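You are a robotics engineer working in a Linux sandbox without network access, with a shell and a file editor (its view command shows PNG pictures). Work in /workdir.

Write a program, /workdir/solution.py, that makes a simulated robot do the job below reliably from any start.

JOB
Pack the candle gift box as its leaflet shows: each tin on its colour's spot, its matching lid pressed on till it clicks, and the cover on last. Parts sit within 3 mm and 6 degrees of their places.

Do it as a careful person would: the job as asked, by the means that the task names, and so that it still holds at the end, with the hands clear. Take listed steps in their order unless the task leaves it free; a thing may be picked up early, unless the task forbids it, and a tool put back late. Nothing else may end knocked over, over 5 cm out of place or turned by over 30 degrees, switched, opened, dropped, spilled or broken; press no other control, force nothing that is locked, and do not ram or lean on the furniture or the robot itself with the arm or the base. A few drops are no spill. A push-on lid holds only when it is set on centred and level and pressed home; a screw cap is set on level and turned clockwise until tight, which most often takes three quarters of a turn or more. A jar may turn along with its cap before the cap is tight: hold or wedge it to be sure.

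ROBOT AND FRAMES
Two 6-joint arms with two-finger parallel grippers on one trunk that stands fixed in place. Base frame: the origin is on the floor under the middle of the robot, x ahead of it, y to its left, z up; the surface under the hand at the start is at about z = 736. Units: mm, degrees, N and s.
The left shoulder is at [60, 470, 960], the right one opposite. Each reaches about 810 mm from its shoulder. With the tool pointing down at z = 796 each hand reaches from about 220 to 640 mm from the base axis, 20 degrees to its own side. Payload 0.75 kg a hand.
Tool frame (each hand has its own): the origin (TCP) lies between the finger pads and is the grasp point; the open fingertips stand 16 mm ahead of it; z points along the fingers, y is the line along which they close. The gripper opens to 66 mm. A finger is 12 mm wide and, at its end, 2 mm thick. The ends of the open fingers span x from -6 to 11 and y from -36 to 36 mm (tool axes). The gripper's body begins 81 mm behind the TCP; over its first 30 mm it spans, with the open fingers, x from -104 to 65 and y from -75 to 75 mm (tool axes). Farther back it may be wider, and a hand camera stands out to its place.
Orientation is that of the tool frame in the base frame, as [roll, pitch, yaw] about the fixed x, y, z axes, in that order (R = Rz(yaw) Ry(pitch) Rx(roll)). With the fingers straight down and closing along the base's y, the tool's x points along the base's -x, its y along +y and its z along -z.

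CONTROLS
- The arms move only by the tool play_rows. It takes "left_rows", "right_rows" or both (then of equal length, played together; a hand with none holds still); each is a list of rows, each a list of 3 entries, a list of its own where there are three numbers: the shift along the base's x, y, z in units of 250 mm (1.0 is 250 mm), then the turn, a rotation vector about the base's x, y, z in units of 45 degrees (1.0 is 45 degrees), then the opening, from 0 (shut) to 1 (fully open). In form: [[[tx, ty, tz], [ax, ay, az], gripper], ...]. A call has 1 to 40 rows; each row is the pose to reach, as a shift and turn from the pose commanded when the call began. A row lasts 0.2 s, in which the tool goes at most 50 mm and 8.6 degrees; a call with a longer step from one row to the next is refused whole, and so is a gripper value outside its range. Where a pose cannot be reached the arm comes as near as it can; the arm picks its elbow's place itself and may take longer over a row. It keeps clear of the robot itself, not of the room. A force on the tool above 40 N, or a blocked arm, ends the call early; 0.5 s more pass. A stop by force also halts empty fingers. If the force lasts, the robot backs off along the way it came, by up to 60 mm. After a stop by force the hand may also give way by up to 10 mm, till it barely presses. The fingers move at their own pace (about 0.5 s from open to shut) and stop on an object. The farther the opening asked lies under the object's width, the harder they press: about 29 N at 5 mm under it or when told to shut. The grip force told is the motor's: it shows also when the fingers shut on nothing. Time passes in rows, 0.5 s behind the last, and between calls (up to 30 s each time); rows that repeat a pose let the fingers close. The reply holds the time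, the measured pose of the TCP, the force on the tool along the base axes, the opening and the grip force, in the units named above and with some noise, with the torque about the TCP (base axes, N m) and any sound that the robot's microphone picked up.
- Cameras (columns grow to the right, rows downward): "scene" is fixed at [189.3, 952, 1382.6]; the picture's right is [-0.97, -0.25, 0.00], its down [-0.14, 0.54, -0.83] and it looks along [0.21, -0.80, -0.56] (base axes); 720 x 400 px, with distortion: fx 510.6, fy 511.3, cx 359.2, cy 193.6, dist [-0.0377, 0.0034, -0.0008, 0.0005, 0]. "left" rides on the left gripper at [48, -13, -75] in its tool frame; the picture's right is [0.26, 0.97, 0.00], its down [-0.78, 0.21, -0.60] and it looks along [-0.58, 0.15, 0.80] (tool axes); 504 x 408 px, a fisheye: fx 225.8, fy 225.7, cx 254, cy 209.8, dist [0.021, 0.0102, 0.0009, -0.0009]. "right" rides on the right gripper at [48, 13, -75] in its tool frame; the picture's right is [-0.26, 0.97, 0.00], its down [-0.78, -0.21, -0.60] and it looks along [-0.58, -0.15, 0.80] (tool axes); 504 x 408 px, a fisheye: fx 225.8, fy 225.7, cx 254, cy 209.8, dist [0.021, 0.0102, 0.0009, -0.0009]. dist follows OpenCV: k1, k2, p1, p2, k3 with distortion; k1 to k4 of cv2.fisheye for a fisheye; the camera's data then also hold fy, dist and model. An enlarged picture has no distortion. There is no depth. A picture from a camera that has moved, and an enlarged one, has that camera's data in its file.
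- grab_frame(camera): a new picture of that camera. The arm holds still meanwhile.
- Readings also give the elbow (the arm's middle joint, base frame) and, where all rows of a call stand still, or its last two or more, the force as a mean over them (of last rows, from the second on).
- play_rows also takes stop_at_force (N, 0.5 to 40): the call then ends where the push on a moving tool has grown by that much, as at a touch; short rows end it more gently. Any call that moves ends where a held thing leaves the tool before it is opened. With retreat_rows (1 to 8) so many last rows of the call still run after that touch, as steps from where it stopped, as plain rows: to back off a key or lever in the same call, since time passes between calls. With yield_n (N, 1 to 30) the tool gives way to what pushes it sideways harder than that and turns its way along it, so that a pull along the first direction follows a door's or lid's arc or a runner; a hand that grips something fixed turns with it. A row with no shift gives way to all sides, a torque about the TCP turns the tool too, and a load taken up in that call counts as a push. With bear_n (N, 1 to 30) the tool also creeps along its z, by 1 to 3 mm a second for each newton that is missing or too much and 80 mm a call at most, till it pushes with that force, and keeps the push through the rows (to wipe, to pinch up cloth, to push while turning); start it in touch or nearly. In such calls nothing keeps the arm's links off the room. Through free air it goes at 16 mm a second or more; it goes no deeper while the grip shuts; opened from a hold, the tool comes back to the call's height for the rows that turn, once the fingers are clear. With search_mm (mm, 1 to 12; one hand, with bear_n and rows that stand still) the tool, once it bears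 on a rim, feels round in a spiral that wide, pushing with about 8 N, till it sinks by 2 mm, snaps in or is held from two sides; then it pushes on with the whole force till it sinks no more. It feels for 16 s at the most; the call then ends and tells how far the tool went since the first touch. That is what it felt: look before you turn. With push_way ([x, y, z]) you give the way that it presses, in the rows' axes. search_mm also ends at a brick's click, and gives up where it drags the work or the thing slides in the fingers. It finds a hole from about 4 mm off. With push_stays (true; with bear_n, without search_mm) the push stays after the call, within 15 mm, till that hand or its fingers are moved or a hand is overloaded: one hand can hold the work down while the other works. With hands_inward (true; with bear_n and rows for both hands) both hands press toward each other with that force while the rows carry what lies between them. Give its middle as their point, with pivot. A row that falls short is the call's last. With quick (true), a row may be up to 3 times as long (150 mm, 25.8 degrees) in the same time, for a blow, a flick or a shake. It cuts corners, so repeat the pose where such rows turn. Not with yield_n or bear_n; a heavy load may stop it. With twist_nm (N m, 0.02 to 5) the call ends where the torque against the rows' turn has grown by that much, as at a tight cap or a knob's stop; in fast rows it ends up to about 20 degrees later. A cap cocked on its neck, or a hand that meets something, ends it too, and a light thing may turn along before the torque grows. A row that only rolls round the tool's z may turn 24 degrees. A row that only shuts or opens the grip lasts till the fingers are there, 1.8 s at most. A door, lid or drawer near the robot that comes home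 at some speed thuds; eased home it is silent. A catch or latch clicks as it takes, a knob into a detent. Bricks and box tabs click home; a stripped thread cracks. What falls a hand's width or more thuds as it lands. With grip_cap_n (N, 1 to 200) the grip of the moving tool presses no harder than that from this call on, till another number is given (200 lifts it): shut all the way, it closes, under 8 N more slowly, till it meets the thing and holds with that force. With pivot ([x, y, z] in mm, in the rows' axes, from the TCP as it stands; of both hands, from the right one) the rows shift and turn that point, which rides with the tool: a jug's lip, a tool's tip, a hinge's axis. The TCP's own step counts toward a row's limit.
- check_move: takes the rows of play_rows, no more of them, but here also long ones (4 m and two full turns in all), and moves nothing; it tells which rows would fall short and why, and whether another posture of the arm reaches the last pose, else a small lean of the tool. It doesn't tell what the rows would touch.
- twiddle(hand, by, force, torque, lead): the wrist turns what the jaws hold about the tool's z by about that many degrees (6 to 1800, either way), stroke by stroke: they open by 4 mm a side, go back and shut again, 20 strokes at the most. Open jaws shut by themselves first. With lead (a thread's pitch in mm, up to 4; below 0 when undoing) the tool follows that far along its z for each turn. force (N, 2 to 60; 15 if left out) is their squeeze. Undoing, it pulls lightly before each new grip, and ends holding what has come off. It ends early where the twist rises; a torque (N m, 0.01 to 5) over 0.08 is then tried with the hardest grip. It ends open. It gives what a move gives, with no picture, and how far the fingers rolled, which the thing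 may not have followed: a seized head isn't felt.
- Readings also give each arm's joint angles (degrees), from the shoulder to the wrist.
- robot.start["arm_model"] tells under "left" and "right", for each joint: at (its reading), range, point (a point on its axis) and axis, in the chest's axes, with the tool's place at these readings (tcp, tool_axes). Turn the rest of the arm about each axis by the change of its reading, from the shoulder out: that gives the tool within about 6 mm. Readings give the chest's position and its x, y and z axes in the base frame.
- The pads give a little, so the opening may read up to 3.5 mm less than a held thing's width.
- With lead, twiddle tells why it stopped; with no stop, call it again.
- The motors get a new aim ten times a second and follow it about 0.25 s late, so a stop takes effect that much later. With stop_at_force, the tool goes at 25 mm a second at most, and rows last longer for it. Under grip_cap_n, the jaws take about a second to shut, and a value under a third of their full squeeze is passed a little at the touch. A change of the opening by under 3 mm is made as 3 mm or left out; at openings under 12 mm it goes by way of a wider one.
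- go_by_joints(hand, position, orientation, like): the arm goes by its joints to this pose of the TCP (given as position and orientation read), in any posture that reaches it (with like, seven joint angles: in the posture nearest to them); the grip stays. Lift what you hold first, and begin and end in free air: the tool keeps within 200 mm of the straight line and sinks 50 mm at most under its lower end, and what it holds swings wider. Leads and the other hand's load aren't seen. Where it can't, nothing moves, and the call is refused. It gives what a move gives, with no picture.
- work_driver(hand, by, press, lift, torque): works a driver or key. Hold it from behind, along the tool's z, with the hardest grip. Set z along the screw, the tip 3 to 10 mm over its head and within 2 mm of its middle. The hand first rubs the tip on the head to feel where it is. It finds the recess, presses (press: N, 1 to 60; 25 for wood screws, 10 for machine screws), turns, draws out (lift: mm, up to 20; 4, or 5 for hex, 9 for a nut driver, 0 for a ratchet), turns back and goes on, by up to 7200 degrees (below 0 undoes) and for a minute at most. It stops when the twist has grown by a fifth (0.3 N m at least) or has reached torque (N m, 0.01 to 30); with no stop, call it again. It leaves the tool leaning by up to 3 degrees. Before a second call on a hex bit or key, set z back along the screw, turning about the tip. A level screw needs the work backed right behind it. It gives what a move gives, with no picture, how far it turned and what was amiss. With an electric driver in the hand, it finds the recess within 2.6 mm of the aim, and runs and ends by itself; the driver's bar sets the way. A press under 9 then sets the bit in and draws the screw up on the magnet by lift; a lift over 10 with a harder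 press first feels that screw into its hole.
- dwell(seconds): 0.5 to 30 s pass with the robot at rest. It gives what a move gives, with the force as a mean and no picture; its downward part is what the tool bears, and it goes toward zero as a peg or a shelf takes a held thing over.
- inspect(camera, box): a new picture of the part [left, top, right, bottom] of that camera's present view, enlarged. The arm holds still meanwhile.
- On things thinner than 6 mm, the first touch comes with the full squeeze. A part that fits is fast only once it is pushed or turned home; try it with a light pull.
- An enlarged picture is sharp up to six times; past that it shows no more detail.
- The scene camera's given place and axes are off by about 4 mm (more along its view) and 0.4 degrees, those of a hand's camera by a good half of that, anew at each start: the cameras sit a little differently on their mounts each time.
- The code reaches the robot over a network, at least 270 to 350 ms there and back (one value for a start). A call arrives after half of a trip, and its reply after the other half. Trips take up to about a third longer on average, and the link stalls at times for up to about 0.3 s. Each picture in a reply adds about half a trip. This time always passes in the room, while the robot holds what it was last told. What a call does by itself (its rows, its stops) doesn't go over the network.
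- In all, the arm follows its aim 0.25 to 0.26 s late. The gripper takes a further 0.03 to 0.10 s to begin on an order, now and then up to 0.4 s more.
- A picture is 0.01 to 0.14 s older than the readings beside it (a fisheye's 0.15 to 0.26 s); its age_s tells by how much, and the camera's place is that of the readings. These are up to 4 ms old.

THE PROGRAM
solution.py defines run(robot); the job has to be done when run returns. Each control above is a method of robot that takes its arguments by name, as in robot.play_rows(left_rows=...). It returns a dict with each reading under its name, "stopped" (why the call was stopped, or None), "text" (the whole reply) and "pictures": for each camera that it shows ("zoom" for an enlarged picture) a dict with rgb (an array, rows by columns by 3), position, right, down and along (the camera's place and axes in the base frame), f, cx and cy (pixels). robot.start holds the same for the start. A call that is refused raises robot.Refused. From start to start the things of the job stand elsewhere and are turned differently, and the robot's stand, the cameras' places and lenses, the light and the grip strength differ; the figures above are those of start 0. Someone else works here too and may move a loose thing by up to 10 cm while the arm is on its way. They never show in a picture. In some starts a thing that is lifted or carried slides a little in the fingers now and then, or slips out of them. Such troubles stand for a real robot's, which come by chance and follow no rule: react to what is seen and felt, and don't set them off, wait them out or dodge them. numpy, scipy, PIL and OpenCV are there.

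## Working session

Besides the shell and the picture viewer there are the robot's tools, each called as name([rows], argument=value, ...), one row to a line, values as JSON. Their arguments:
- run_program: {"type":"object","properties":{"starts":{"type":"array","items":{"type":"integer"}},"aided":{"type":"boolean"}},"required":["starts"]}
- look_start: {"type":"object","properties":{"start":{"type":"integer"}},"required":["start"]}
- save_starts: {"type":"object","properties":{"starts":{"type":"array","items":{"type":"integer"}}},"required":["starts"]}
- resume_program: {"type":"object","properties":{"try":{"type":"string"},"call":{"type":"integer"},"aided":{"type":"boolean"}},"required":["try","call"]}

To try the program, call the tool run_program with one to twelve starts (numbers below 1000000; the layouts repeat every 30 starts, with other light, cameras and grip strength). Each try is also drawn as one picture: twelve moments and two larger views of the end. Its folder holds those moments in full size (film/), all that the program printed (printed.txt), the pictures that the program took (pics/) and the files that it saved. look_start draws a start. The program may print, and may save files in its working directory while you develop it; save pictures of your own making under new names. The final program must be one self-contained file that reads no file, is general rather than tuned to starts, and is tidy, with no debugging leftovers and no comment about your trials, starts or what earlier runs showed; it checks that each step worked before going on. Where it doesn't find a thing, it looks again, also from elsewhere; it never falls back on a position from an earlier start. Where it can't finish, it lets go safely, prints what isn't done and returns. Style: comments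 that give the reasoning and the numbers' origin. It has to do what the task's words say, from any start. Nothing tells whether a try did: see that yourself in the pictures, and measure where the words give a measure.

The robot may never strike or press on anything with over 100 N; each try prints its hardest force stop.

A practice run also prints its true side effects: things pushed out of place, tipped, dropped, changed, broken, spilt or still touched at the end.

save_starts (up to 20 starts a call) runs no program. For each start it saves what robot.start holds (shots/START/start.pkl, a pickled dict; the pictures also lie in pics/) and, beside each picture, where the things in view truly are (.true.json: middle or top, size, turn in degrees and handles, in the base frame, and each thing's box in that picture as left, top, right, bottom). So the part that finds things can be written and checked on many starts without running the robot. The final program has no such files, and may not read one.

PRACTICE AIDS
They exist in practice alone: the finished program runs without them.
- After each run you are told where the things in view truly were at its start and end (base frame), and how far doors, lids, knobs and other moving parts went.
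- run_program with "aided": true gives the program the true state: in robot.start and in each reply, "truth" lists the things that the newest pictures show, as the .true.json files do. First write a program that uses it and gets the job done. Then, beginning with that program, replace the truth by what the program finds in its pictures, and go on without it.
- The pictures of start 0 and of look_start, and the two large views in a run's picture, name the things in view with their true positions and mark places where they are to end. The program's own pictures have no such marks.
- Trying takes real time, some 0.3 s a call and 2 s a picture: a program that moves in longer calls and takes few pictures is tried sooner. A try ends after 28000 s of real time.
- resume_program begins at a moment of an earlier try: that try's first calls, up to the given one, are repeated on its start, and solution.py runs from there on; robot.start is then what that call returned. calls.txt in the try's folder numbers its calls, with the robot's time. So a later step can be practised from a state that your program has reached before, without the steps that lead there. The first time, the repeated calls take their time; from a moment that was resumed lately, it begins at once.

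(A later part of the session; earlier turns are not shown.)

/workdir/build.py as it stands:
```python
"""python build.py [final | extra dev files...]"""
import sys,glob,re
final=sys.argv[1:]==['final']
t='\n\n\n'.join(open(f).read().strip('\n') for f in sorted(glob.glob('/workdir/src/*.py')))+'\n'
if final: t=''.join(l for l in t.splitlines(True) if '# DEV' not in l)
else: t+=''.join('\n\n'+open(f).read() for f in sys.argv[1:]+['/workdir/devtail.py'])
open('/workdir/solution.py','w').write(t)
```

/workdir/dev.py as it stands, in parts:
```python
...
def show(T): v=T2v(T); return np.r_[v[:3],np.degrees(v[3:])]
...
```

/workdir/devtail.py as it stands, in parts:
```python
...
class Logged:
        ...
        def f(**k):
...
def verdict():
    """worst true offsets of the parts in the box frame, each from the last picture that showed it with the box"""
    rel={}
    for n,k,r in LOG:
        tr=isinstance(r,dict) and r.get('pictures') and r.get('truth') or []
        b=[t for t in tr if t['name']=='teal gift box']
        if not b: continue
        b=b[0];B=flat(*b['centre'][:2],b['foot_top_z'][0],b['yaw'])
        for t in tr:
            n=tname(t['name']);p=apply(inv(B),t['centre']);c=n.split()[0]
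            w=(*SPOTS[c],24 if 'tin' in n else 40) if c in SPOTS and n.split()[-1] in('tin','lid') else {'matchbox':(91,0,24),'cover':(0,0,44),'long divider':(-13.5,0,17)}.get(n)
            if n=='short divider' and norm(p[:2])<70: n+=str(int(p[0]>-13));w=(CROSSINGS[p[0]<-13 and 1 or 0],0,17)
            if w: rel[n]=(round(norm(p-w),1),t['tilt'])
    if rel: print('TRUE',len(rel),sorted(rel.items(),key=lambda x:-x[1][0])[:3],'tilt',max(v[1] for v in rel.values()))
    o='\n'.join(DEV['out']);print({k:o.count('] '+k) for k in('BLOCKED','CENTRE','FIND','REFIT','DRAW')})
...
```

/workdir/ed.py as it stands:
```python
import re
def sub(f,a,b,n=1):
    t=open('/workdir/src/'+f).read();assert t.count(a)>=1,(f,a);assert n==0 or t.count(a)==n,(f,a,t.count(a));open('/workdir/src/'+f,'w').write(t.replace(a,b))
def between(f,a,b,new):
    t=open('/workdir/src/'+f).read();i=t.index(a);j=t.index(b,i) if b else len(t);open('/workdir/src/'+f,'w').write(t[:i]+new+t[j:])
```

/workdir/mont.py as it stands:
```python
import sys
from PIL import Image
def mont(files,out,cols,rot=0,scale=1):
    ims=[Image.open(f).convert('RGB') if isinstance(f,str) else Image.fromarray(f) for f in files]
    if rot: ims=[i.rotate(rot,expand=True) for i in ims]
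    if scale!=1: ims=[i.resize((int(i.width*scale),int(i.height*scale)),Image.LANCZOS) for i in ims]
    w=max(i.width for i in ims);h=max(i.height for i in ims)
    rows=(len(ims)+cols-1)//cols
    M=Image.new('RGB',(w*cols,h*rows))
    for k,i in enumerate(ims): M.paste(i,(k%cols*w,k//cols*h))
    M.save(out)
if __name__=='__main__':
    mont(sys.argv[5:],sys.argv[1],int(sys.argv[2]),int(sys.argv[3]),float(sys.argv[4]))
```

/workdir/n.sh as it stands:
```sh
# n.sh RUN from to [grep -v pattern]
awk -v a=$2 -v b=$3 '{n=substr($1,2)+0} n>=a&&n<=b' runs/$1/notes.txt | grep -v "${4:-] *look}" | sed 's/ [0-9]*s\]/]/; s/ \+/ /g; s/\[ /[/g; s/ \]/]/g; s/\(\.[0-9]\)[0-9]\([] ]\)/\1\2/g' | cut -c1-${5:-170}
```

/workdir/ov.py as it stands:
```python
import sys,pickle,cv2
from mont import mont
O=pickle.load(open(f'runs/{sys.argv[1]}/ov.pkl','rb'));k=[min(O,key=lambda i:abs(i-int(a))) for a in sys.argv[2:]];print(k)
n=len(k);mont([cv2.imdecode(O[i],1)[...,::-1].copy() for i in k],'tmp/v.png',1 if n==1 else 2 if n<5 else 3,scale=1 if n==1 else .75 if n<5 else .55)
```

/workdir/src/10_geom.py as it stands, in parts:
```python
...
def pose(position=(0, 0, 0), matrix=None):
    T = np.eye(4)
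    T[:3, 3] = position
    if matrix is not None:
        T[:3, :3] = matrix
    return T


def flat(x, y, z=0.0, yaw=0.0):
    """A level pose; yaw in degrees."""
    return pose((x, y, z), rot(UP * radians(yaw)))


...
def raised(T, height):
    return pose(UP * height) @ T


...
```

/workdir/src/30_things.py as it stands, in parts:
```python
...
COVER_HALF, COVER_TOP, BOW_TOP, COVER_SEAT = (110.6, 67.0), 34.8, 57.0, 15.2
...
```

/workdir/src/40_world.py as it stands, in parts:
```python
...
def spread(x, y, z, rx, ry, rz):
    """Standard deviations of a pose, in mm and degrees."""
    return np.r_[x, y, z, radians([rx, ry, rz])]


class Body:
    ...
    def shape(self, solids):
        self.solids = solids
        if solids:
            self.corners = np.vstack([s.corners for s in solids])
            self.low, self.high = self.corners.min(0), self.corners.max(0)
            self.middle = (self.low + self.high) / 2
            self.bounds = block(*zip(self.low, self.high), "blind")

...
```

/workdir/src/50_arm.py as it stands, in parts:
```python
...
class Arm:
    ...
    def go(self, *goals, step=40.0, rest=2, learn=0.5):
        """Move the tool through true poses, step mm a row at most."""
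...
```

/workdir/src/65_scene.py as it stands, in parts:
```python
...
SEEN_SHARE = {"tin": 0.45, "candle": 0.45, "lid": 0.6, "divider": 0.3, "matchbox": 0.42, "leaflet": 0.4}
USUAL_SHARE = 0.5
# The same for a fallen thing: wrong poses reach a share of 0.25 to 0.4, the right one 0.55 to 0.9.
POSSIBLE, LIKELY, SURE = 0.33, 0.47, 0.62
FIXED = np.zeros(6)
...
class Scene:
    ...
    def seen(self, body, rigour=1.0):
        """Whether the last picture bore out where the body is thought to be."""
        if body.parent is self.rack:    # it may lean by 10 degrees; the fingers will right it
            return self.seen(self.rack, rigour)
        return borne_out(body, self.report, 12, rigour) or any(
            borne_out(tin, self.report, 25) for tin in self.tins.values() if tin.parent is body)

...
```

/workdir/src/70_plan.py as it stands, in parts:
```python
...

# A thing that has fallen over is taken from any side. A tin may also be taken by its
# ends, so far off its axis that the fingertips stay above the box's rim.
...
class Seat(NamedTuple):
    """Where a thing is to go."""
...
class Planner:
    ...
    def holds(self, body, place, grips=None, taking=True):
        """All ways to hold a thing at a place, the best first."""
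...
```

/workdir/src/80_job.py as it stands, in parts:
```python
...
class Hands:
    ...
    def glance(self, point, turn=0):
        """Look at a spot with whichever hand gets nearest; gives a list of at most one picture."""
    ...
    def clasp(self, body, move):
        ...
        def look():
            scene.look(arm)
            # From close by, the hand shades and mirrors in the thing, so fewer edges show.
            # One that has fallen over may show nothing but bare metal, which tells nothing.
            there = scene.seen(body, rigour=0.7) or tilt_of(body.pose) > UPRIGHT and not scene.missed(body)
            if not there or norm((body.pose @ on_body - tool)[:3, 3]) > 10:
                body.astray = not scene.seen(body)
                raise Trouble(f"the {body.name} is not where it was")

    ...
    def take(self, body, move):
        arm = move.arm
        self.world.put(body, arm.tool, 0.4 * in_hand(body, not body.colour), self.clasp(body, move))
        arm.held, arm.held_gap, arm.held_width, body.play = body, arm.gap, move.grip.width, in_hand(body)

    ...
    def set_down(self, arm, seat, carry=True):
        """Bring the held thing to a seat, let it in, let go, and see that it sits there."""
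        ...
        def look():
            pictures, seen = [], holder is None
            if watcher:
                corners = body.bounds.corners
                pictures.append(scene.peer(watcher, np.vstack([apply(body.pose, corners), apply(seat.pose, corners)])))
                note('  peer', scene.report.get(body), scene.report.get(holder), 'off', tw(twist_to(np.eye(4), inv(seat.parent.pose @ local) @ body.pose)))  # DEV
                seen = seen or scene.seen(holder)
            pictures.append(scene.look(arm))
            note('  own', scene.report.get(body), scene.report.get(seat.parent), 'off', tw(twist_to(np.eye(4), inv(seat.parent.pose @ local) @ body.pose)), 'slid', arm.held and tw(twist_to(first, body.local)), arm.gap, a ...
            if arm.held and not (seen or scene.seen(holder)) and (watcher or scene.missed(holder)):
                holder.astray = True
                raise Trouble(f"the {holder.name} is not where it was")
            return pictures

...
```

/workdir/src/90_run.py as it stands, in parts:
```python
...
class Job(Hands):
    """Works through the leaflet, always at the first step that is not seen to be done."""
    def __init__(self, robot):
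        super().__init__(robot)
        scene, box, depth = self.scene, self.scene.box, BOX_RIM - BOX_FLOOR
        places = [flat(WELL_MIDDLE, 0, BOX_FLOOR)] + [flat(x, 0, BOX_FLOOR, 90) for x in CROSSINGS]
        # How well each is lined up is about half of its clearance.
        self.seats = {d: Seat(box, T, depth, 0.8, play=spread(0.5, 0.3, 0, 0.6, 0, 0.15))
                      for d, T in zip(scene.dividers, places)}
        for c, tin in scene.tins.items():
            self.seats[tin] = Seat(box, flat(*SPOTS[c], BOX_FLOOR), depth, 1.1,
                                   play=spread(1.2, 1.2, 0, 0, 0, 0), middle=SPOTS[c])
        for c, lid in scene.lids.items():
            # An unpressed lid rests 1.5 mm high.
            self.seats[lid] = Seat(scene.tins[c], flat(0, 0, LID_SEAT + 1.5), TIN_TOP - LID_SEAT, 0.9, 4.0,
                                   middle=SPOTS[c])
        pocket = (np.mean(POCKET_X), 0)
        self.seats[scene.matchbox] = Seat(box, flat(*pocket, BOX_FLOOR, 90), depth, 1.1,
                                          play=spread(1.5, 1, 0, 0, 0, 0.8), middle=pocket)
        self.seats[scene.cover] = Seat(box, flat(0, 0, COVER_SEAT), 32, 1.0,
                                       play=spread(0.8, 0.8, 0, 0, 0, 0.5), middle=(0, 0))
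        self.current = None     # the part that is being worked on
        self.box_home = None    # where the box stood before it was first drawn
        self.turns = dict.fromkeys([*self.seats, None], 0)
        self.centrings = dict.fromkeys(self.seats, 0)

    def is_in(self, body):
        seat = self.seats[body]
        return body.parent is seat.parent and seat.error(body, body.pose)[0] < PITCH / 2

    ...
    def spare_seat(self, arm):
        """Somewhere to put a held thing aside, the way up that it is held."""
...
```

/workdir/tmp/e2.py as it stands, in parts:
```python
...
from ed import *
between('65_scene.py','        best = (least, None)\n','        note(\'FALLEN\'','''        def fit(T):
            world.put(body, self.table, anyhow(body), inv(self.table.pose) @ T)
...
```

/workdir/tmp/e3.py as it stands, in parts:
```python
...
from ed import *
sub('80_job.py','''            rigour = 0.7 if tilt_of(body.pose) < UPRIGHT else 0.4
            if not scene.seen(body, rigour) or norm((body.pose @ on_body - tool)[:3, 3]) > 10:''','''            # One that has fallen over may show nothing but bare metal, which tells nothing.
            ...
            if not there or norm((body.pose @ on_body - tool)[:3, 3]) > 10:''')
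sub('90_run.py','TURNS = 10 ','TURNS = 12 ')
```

```bash
cd /workdir; for s in 65 69 77 67 61; do echo == $s; grep -E "TROUBLE|BLOCKED|CENTRE|FIND|ADOPT|MOVE (cover|matchbox|.*divider)" runs/022_start$s/notes.txt | sed 's/ [0-9]*s\]/]/' | cut -c1-70 | tr '\n' '|'; echo; done
```

```text
== 65
[26] FIND leaflet [ 0. 76.67 865.78]|[31] MOVE long divider 1.16 box 0|[59] MOVE first short divider 2.51 box 0|[84] MOVE second short divider 2.44 box 0|[132] FIND green tin [513.93 -81.97 754.75]|[517] BLOCKED|[651] MOVE matchbox 2.83 box 0|[688] MOVE cover 1.47 box 0|[703] TROUBLE the box is not where it was|[720] CENTRE yellow tin 2.15|[750] MOVE cover 0.61 box 0|
== 69
[26] MOVE long divider 0.99 box 0|[56] MOVE first short divider 2.51 box 0|[89] MOVE second short divider 2.42 box 0|[126] TROUBLE stopped in row 7 (right hand): the held thing left the t|[128] FIND orange tin [ 505.34 -204.67 779.17]|[136] ADOPT orange tin (68, 0.79) [ 498.05 -204.7 0.09] 0.90|[229] FIND purple tin [ 576.5 -119.58 758.04]|[327] FIND purple tin [ 576.4 -118.8 758.3]|[586] FIND green tin [422.61 208.7 763.03]|[677] MOVE matchbox 2.12 box 0|[727] CENTRE yellow tin 2.25|[748] CENTRE orange tin 2.02|[776] FIND green tin [422.96 207.49 763.33]|[778] CENTRE matchbox 2.48|[816] FIND pink tin [483.95 148.91 763.39]|[823] MOVE cover 1.13 box 0|[840] TROUBLE the box is not where it was|[857] MOVE cover 0.61 box 0|[878] TROUBLE the box is not where it was|[891] FIND box [454.94 135.64 754.74]|[897] MOVE cover 0.69 box 0|[907] TROUBLE stopped in row 4 (left hand): the held thing left the to|[909] FIND cover [310.95 -46.81 835.71]|[924] ADOPT cover (321, 0.81) [290.9 -71.47 -0.13] 0.13|[929] MOVE cover 0.62 box 0|
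== 77
[26] MOVE long divider 5.49 box 0|[55] FIND pink tin [ 542.04 -346.46 768.19]|[69] MOVE first short divider 15.40 box 0|[102] MOVE first short divider 8.92 box 0|[132] MOVE second short divider 4.25 box 0|[196] FIND green lid [427.87 -55.71 754.39]|[522] BLOCKED|[530] BLOCKED|[536] BLOCKED|[626] MOVE matchbox 4.42 box 0|[665] MOVE cover 7.35 box 0|[689] BLOCKED|
== 67
[26] MOVE long divider 1.07 box 0|[60] MOVE first short divider 2.49 box 0|[89] MOVE second short divider 2.41 box 0|[223] FIND purple tin [590.19 -76.42 766.95]|[534] TROUBLE the yellow lid is not where it was|[534] FIND yellow lid [ 349.02 -103.76 754.27]|[543] ADOPT yellow lid (47, 1.0) [ 349.41 -104.09 0.16] 2.87|[575] BLOCKED|[583] BLOCKED|[697] MOVE matchbox 2.25 box 0|[736] MOVE cover 1.17 box 0|
== 61
[26] MOVE long divider 1.27 box 0|[58] MOVE first short divider 2.62 box 0|[83] FIND pink tin [ 396.24 -205.87 751.01]|[86] MOVE second short divider 2.56 box 0|[120] FIND purple tin [ 618.79 -132.51 750.81]|[264] FIND purple tin [ 618.9 -132.6 751.47]|[584] BLOCKED|[648] MOVE matchbox 3.13 box 0|[681] FIND pink tin [530.12 132.3 756.28]|[688] MOVE cover 1.33 box 0|
```

```bash
cd /workdir && bash n.sh 022_start65 696 720 'settle\|down' 220; echo; bash n.sh 022_start69 832 841 'settle\|down' 220;  bash n.sh 022_start69 870 879 'settle\|down' 220; python ov.py 022_start69 839 840 877 878
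```

```text
[699] look right 0.4s jump [0.2 0.6 -0. -0. -0.1 0.1] err [-7.2 4.1] spread 0.6 dz -0.1 missed [('matchbox', 100, 0.08), ('blue tin', 45, 0.42), ('green tin', 37, 0.38)]
[699] peer (436, 0.79) (289, 0.53) off [-0.0 -2.5 52.8 0.1 -0.2 -0.9]
[700] look left 0.1s jump [0.4 0.6 -0.4 -0. -0. -0.] err [-5.8 4.6] spread 0.0 dz -0.1 missed []
[700] own (164, 0.92) None off [-0.2 -1.7 52.7 0.3 -0.1 -1.0] slid [-0.4 0.0 -0. -0.2 -0.2 0.1] 19.4 [-2.2 1.7 -0.4]
[702] look right 0.4s jump [0. -0.2 0. 0.1 0. -0.] err [-7.1 4.1] spread 0.8 dz -0.1 missed [('box', 302, 0.48)]
[702] peer (439, 0.84) (302, 0.47) off [-0.2 -1.5 36.6 -0.1 0.1 -0.0]
[703] look left 0.1s jump [-0. -0. 0. -0. -0. -0.] err [-5.7 3.8] spread 0.0 dz -0.1 missed []
[703] own (159, 0.95) None off [-0.4 -0.8 36.8 -0.1 0.2 -0.0] slid [-0.3 0.0 -0.2 -0.0 -0.2 0.0] 19.4 [-3.8 2. -0.4]
[703] TROUBLE the box is not where it was
[707] look left 0.1s jump [-0.5 -0.1 -0.5 -0. 0.1 0.] err [-5.8 2.9] spread 1.0 dz -0.1 missed []
[707] own (160, 0.91) None off [-1.5 -1.2 19.3 -0.4 0.5 0.1] slid [-0.0 0.0 -0.0 0.2 -0.0 -0.1] 19.4 [0.2 1.2 1.]
[709] look left 0.1s jump [0.3 0.1 0.2 0. -0. -0.] err [-6.1 3.2] spread 0.6 dz -0.1 missed []
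[709] own (159, 0.91) None off [-4.0 -1.8 3.4 -0.3 0.6 0.0] slid [-0. 0. -0.1 0.2 -0.0 -0.1] 19.4 [-1.9 2.5 0.9]
[712] look left 0.1s jump [-0.1 -0.2 -0.2 -0. 0. -0.] err [-5.4 2.9] spread 1.2 dz -0.1 missed []
[712] own (158, 0.91) None off [0.1 0.4 0.3 0.0 -0.1 0.2] slid [-0.0 -0.0 -0.1 0.2 -0.0 -0.1] 19.4 [0.9 -0.1 2.5]
[716] look left 0.1s jump [0. 0.1 0.1 0. -0. 0.] err [-5.8 3.1] spread 0.8 dz -0.1 missed []
[716] own (287, 0.91) None off [-0.3 0.3 0. 0. 0. 0.1] slid None 65.9 [0.6 0. -2.7]
[716] gauge (293, 0.91) [-0.1 -0.1 0.4 -0.1 0.0 0.0]
[716] placed cover [0.4 -0. 0.1]
[718] look left 0.3s jump [0.6 0.8 -0.6 0.1 0. 0.] err [-6.9 3.6] spread 1.3 dz -0.1 missed []
[720] look left 0.2s jump [-0.9 -0. 0.1 -0.1 0.1 -0.] err [-6.8 3.7] spread 1.7 dz -0.1 missed []
[720] CENTRE yellow tin 2.15

[832] gripped cover 19.3 [-0.5 -0.4 0.7 0.2 0.2 -0.2] [0.2 -0.9 1.7]
[836] look right 0.4s jump [0.4 0.3 0.4 -0.1 -0.1 0.] err [0.9 1.2] spread 0.6 dz 1.4 missed [('matchbox', 87, 0.04), ('blue tin', 36, 0.28), ('green tin', 33, 0.29)]
[836] peer (433, 0.79) (291, 0.54) off [-3.7 -5.9 52.3 -0.4 1.1 0.1]
[837] look left 0.1s jump [0.7 0.2 -0.2 -0. -0. -0.] err [2.3 0.4] spread 0.0 dz 1.4 missed []
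[837] own (181, 0.92) None off [-2.4 -4.9 52.2 -0.3 1.0 -0.0] slid [0.3 -0.0 0.0 0.1 -0.0 -0.] 19.1 [1.1 -1.9 0.3]
[839] look right 0.4s jump [0. -0. 0. 0.1 0. -0.] err [1.2 1.6] spread 0.0 dz 1.4 missed [('box', 288, 0.43)]
[839] peer (446, 0.80) (288, 0.43) off [-1.1 -4.9 37.3 -0.4 0.6 -0.3]
[840] look left 0.1s jump [-0. 0. -0. -0. -0. 0.] err [2. 0.6] spread 0.0 dz 1.4 missed []
[840] own (175, 0.99) None off [-0.2 -4.4 37.6 -0.4 0.6 -0.4] slid [0.5 -0.1 -0.2 0.1 -0.0 0.1] 19.1 [0.3 -0.4 0.]
[840] TROUBLE the box is not where it was
[870] gripped cover 19.1 [-0.7 -0.1 0.7 -0.0 0.0 -0.0] [0.4 -2.4 1.4]
[874] look right 0.4s jump [0.3 -0. 0.2 -0.1 -0. -0.] err [0.9 1.3] spread 0.7 dz 1.4 missed [('matchbox', 99, 0.04), ('blue tin', 48, 0.35), ('green tin', 34, 0.32)]
[874] peer (448, 0.78) (281, 0.57) off [-4.0 0.2 52.0 0.3 -0.1 -0.1]
[875] look left 0.1s jump [0.3 0.1 0.2 0. -0. -0.] err [1.8 0.7] spread 0.0 dz 1.4 missed []
[875] own (171, 0.95) None off [-3.1 1.1 52.3 0.3 -0.2 -0.3] slid [0.0 0.1 -0.3 -0.0 -0.1 0.1] 19.1 [2.4 -1.7 -2.1]
[877] look right 0.4s jump [-0.2 -0. -0.1 0.1 0. -0.] err [1.1 1.3] spread 0.4 dz 1.4 missed [('box', 285, 0.46)]
[877] peer (454, 0.79) (285, 0.45) off [-0.5 -2.3 34.9 0.0 0.1 0.0]
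[878] look left 0.1s jump [0. -0. 0. -0. -0. -0.] err [2.4 0.3] spread 0.0 dz 1.4 missed []
[878] own (171, 0.97) None off [0.2 -1.5 35.0 0.0 0.0 0.] slid [0.0 0.0 -0.2 -0.0 -0.0 0.1] 19.1 [-2.8 4.1 -0.1]
[878] TROUBLE the box is not where it was
[839, 840, 877, 878]
```

View /workdir/tmp/v.png

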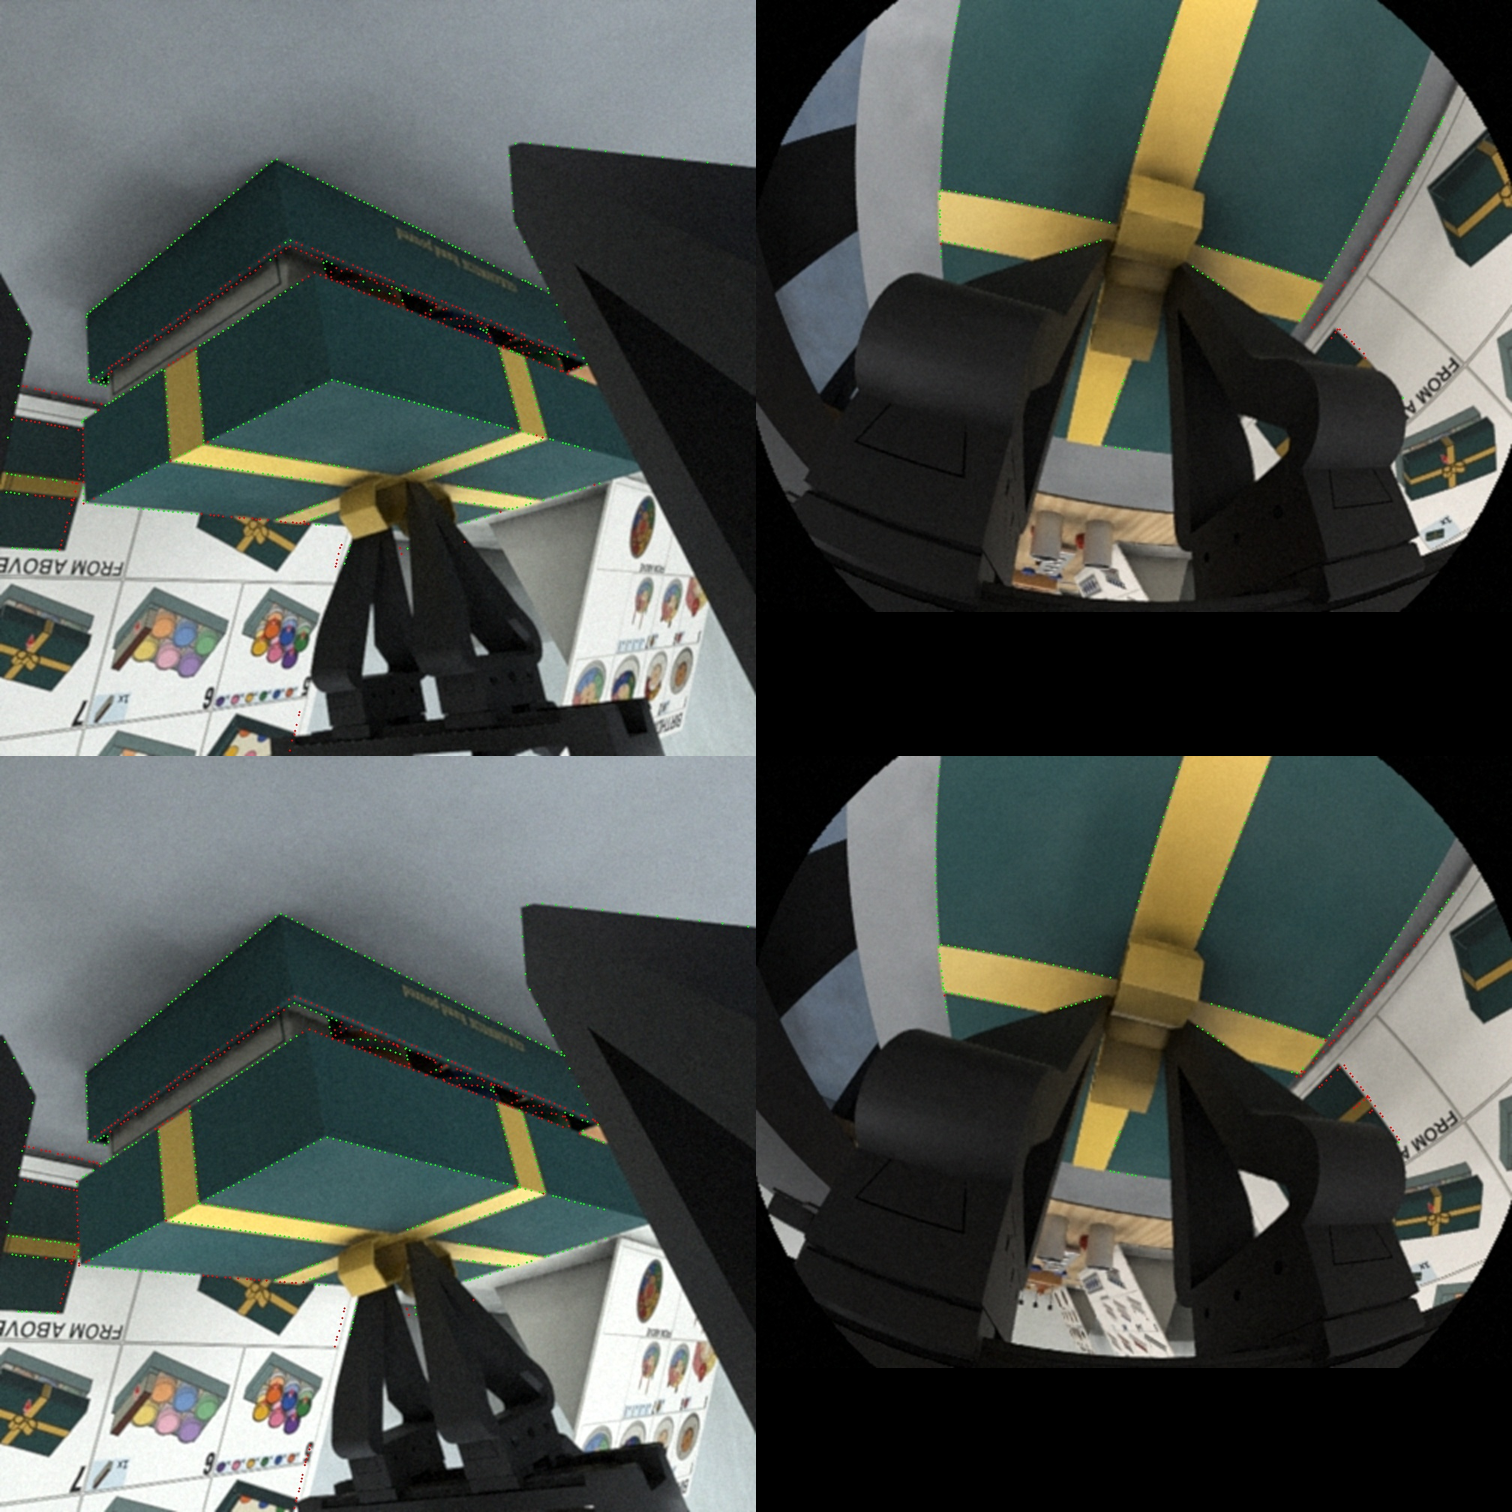

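```bash
cd /workdir && cat > tmp/e4.py <<'EOF'
import sys;sys.path.insert(0,'/workdir')
from ed import *
sub('80_job.py','seen = seen or scene.seen(holder)','seen = scene.seen(holder, SHADED)')
sub('80_job.py','not (seen or scene.seen(holder))','not (seen or scene.seen(holder, SHADED))')
sub('80_job.py','''            # From close by, the hand shades and mirrors in the thing, so fewer edges show.
            # One that has''','''            # A thing that has''')
sub('80_job.py','scene.seen(body, rigour=0.7)','scene.seen(body, SHADED)')
sub('65_scene.py','''USUAL_SHARE = 0.5
''','''USUAL_SHARE = 0.5
SHADED = 0.7    # times that share is asked of a thing in the shadow of a hand and its load
''')
EOF
python tmp/e4.py; ls runs/022_start77/film; grep -h "peer" runs/022*/notes.txt | awk '{gsub(/[(),]/,""); if ($4>380) print $7}' | sort | head -12 | tr '\n' ' '; python -c "
import cv2;im=cv2.imread('runs/022_start77/film.png');print(im.shape);h=im.shape[0];cv2.imwrite('tmp/v.png',im[int(h*.55):])"
```

```text
00_0s.png
01_43s.png
02_98s.png
03_144s.png
04_211s.png
05_333s.png
06_466s.png
07_715s.png
08_838s.png
09_981s.png
10_1213s.png
11_1364s.png
0.43 0.45 0.47 0.47 0.47 0.5 0.51 0.51 0.52 0.52 0.53 0.53 (1000, 1280, 3)
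```

View /workdir/tmp/v.png

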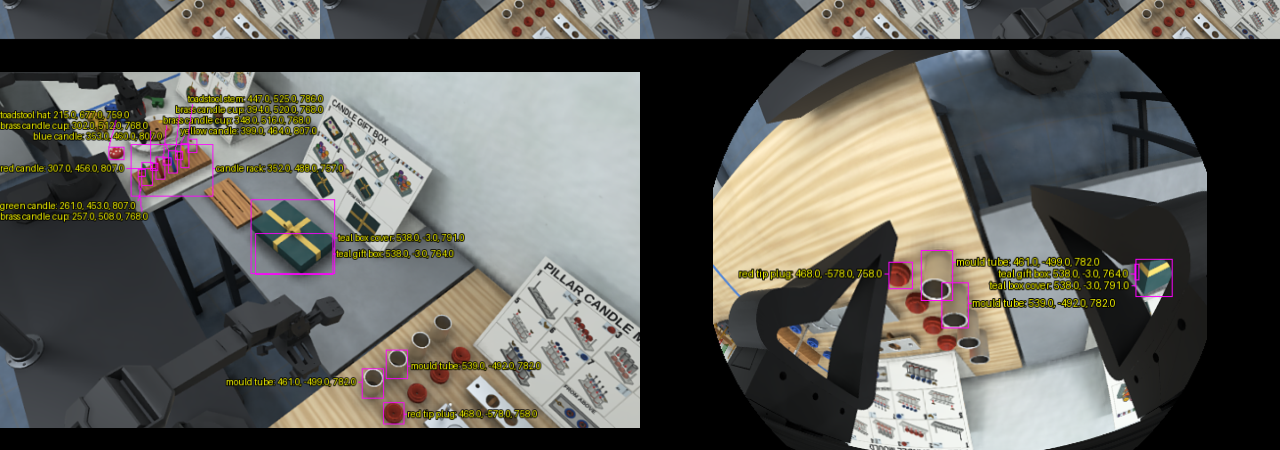

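```bash
cd /workdir && for d in runs/022* runs/018*; do n=$(grep -n "MOVE cover" $d/notes.txt | tail -1 | cut -d: -f1); [ -n "$n" ] && tail -n +$n $d/notes.txt | grep -E "\] +(down 0.7|true|edge|shove|BLOCKED|placed)" | sed 's/^[^]]*] *//; s/\(\.[0-9]\)[0-9]/\1/g' | cut -c1-42 | tr '\n' '|'; echo; done
```

```text
down 0.7 short 0.0 [-0.3 0.4 0.6]|true [0.5 1.3]|edge [ 0.2 1.0 -0.6 0.2 -0.0 0.1] [ 2.9 -3|edge [-0.0 0.4 0.0 0.0 0.0 0.1] [ 6.3 -5.1|true [-0.1 0.5]|placed cover [0.2 0. 0.1]|
down 0.7 short 0.9 [ 1.1 -0.5 0.5]|true [1.4 1.4]|edge [ 0.8 0.6 0.2 -0.0 0.1 0.0] [-0.6 1.5|edge [0.0 0.3 0.1 0.0 0.1 0.5] [-2.6 1.5 -|true [0.5 0.9]|edge [-0.1 0.4 -0.1 0.1 0.0 0.0] [ 0.5 -1.|true [0.2 0.8]|placed cover [ 0.2 -0. 0.7]|
down 0.7 short 0.2 [ 1. -1. 0.6]|true [-0.2 0.5]|placed cover [ 0.6 -0. 0.3 ]|
down 0.7 short 0.8 [-3. 2.2 -0.1]|true [-0.9 0.6]|edge [-0.6 0.5 -0.7 0.0 -0.1 -0.0] [ 5.5 -|true [-0.5 0.6]|placed cover [0.4 0. 0.0]|
down 0.7 short 2.6 [ 1. -1.3 0.5]|shove -0.0 [-5. 3.1 5.4]|true [ 0.5 -0.5]|placed cover [1.1 0. 0. ]|
down 0.7 short -0.4 [-1.5 1.6 1.7]|true [ 1.0 -0.9]|edge [ 0.2 -0.7 0.0 -0.0 0.0 -0.0] [-3.6 3|true [-0.2 -0.8 ]|placed cover [1.0 0. 0.2]|
down 0.7 short -0.5 [-0.5 0.1 0.5]|true [-0.6 1.1]|edge [-0.0 0.7 0.1 0.0 -0.2 -0.0] [ 1.3 -1|true [-0.4 1.2]|edge [-0.0 0.8 0.2 0.0 -0.0 0.0] [ 4.8 -4.|true [-0.4 1.2]|edge [-0.1 0.5 0.3 0.0 -0.1 -0.0] [ 4.9 -3|true [-0.6 1.0]|edge [-0.2 0.5 0.3 -0.0 -0.1 -0.0] [ 4.1 -|placed cover [ 0.6 -0. 0.0]|
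BLOCKED|down 0.7 short 3.7 [-1.4 1. 0. ]|shove 0.0 [0.2 1.1 2.3]|true [-0.7 0.1]|placed cover [0.7 0. 0.0]|
placed cover [ 0.1 -0. 0.0]|
placed cover [ 1.0 -0. 0.0]|
placed cover [0.3 0. 0.1]|
placed cover [ 0.8 -0. 0.0]|
placed cover [ 1.0 -0. 0.0]|
placed cover [ 1.0 -0. 0.2]|
placed cover [ 1. -0. 0.1]|
```

```bash
cd /workdir && cat > tmp/e5.py <<'EOF'
import sys;sys.path.insert(0,'/workdir')
from ed import *
sub('90_run.py','''        self.seats[scene.cover] = Seat(box, flat(0, 0, COVER_SEAT), 32, 1.0,
                                       play=spread(0.8, 0.8, 0, 0, 0, 0.5), middle=(0, 0))
''','''        # The box's walls centre the cover. It rests on the lids, so shifting it would drag the tins.
        self.seats[scene.cover] = Seat(box, flat(0, 0, COVER_SEAT), 32, 1.0, play=spread(0.8, 0.8, 0, 0, 0, 0.5))
''')
EOF
python tmp/e5.py; cat > exp_uncover.py <<'EOF'
def finish(J,f=Job.finish):
    S=J.scene
    if J.is_in(S.cover):
        try:
            J.glance(S.box.pose[:3,3],0);verdict()
            m=J.planner.holds(S.cover,S.cover.pose)[0];J.take(S.cover,m)
            m.arm.go(raised(m.arm.pose,40),step=4);J.set_down(m.arm,J.spare_seat(m.arm))
            for t in(25,-25): J.glance(S.box.pose[:3,3],t)
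            DEV['skip']='cover'
        except Exception as e: print('uncover',repr(e))
    f(J)
Job.finish=finish
EOF
sed -i "s/if w: rel\[n\]/if w and n!=DEV.get('skip'): rel[n]/" devtail.py; python build.py exp_uncover.py
```

```text
(no output)
```

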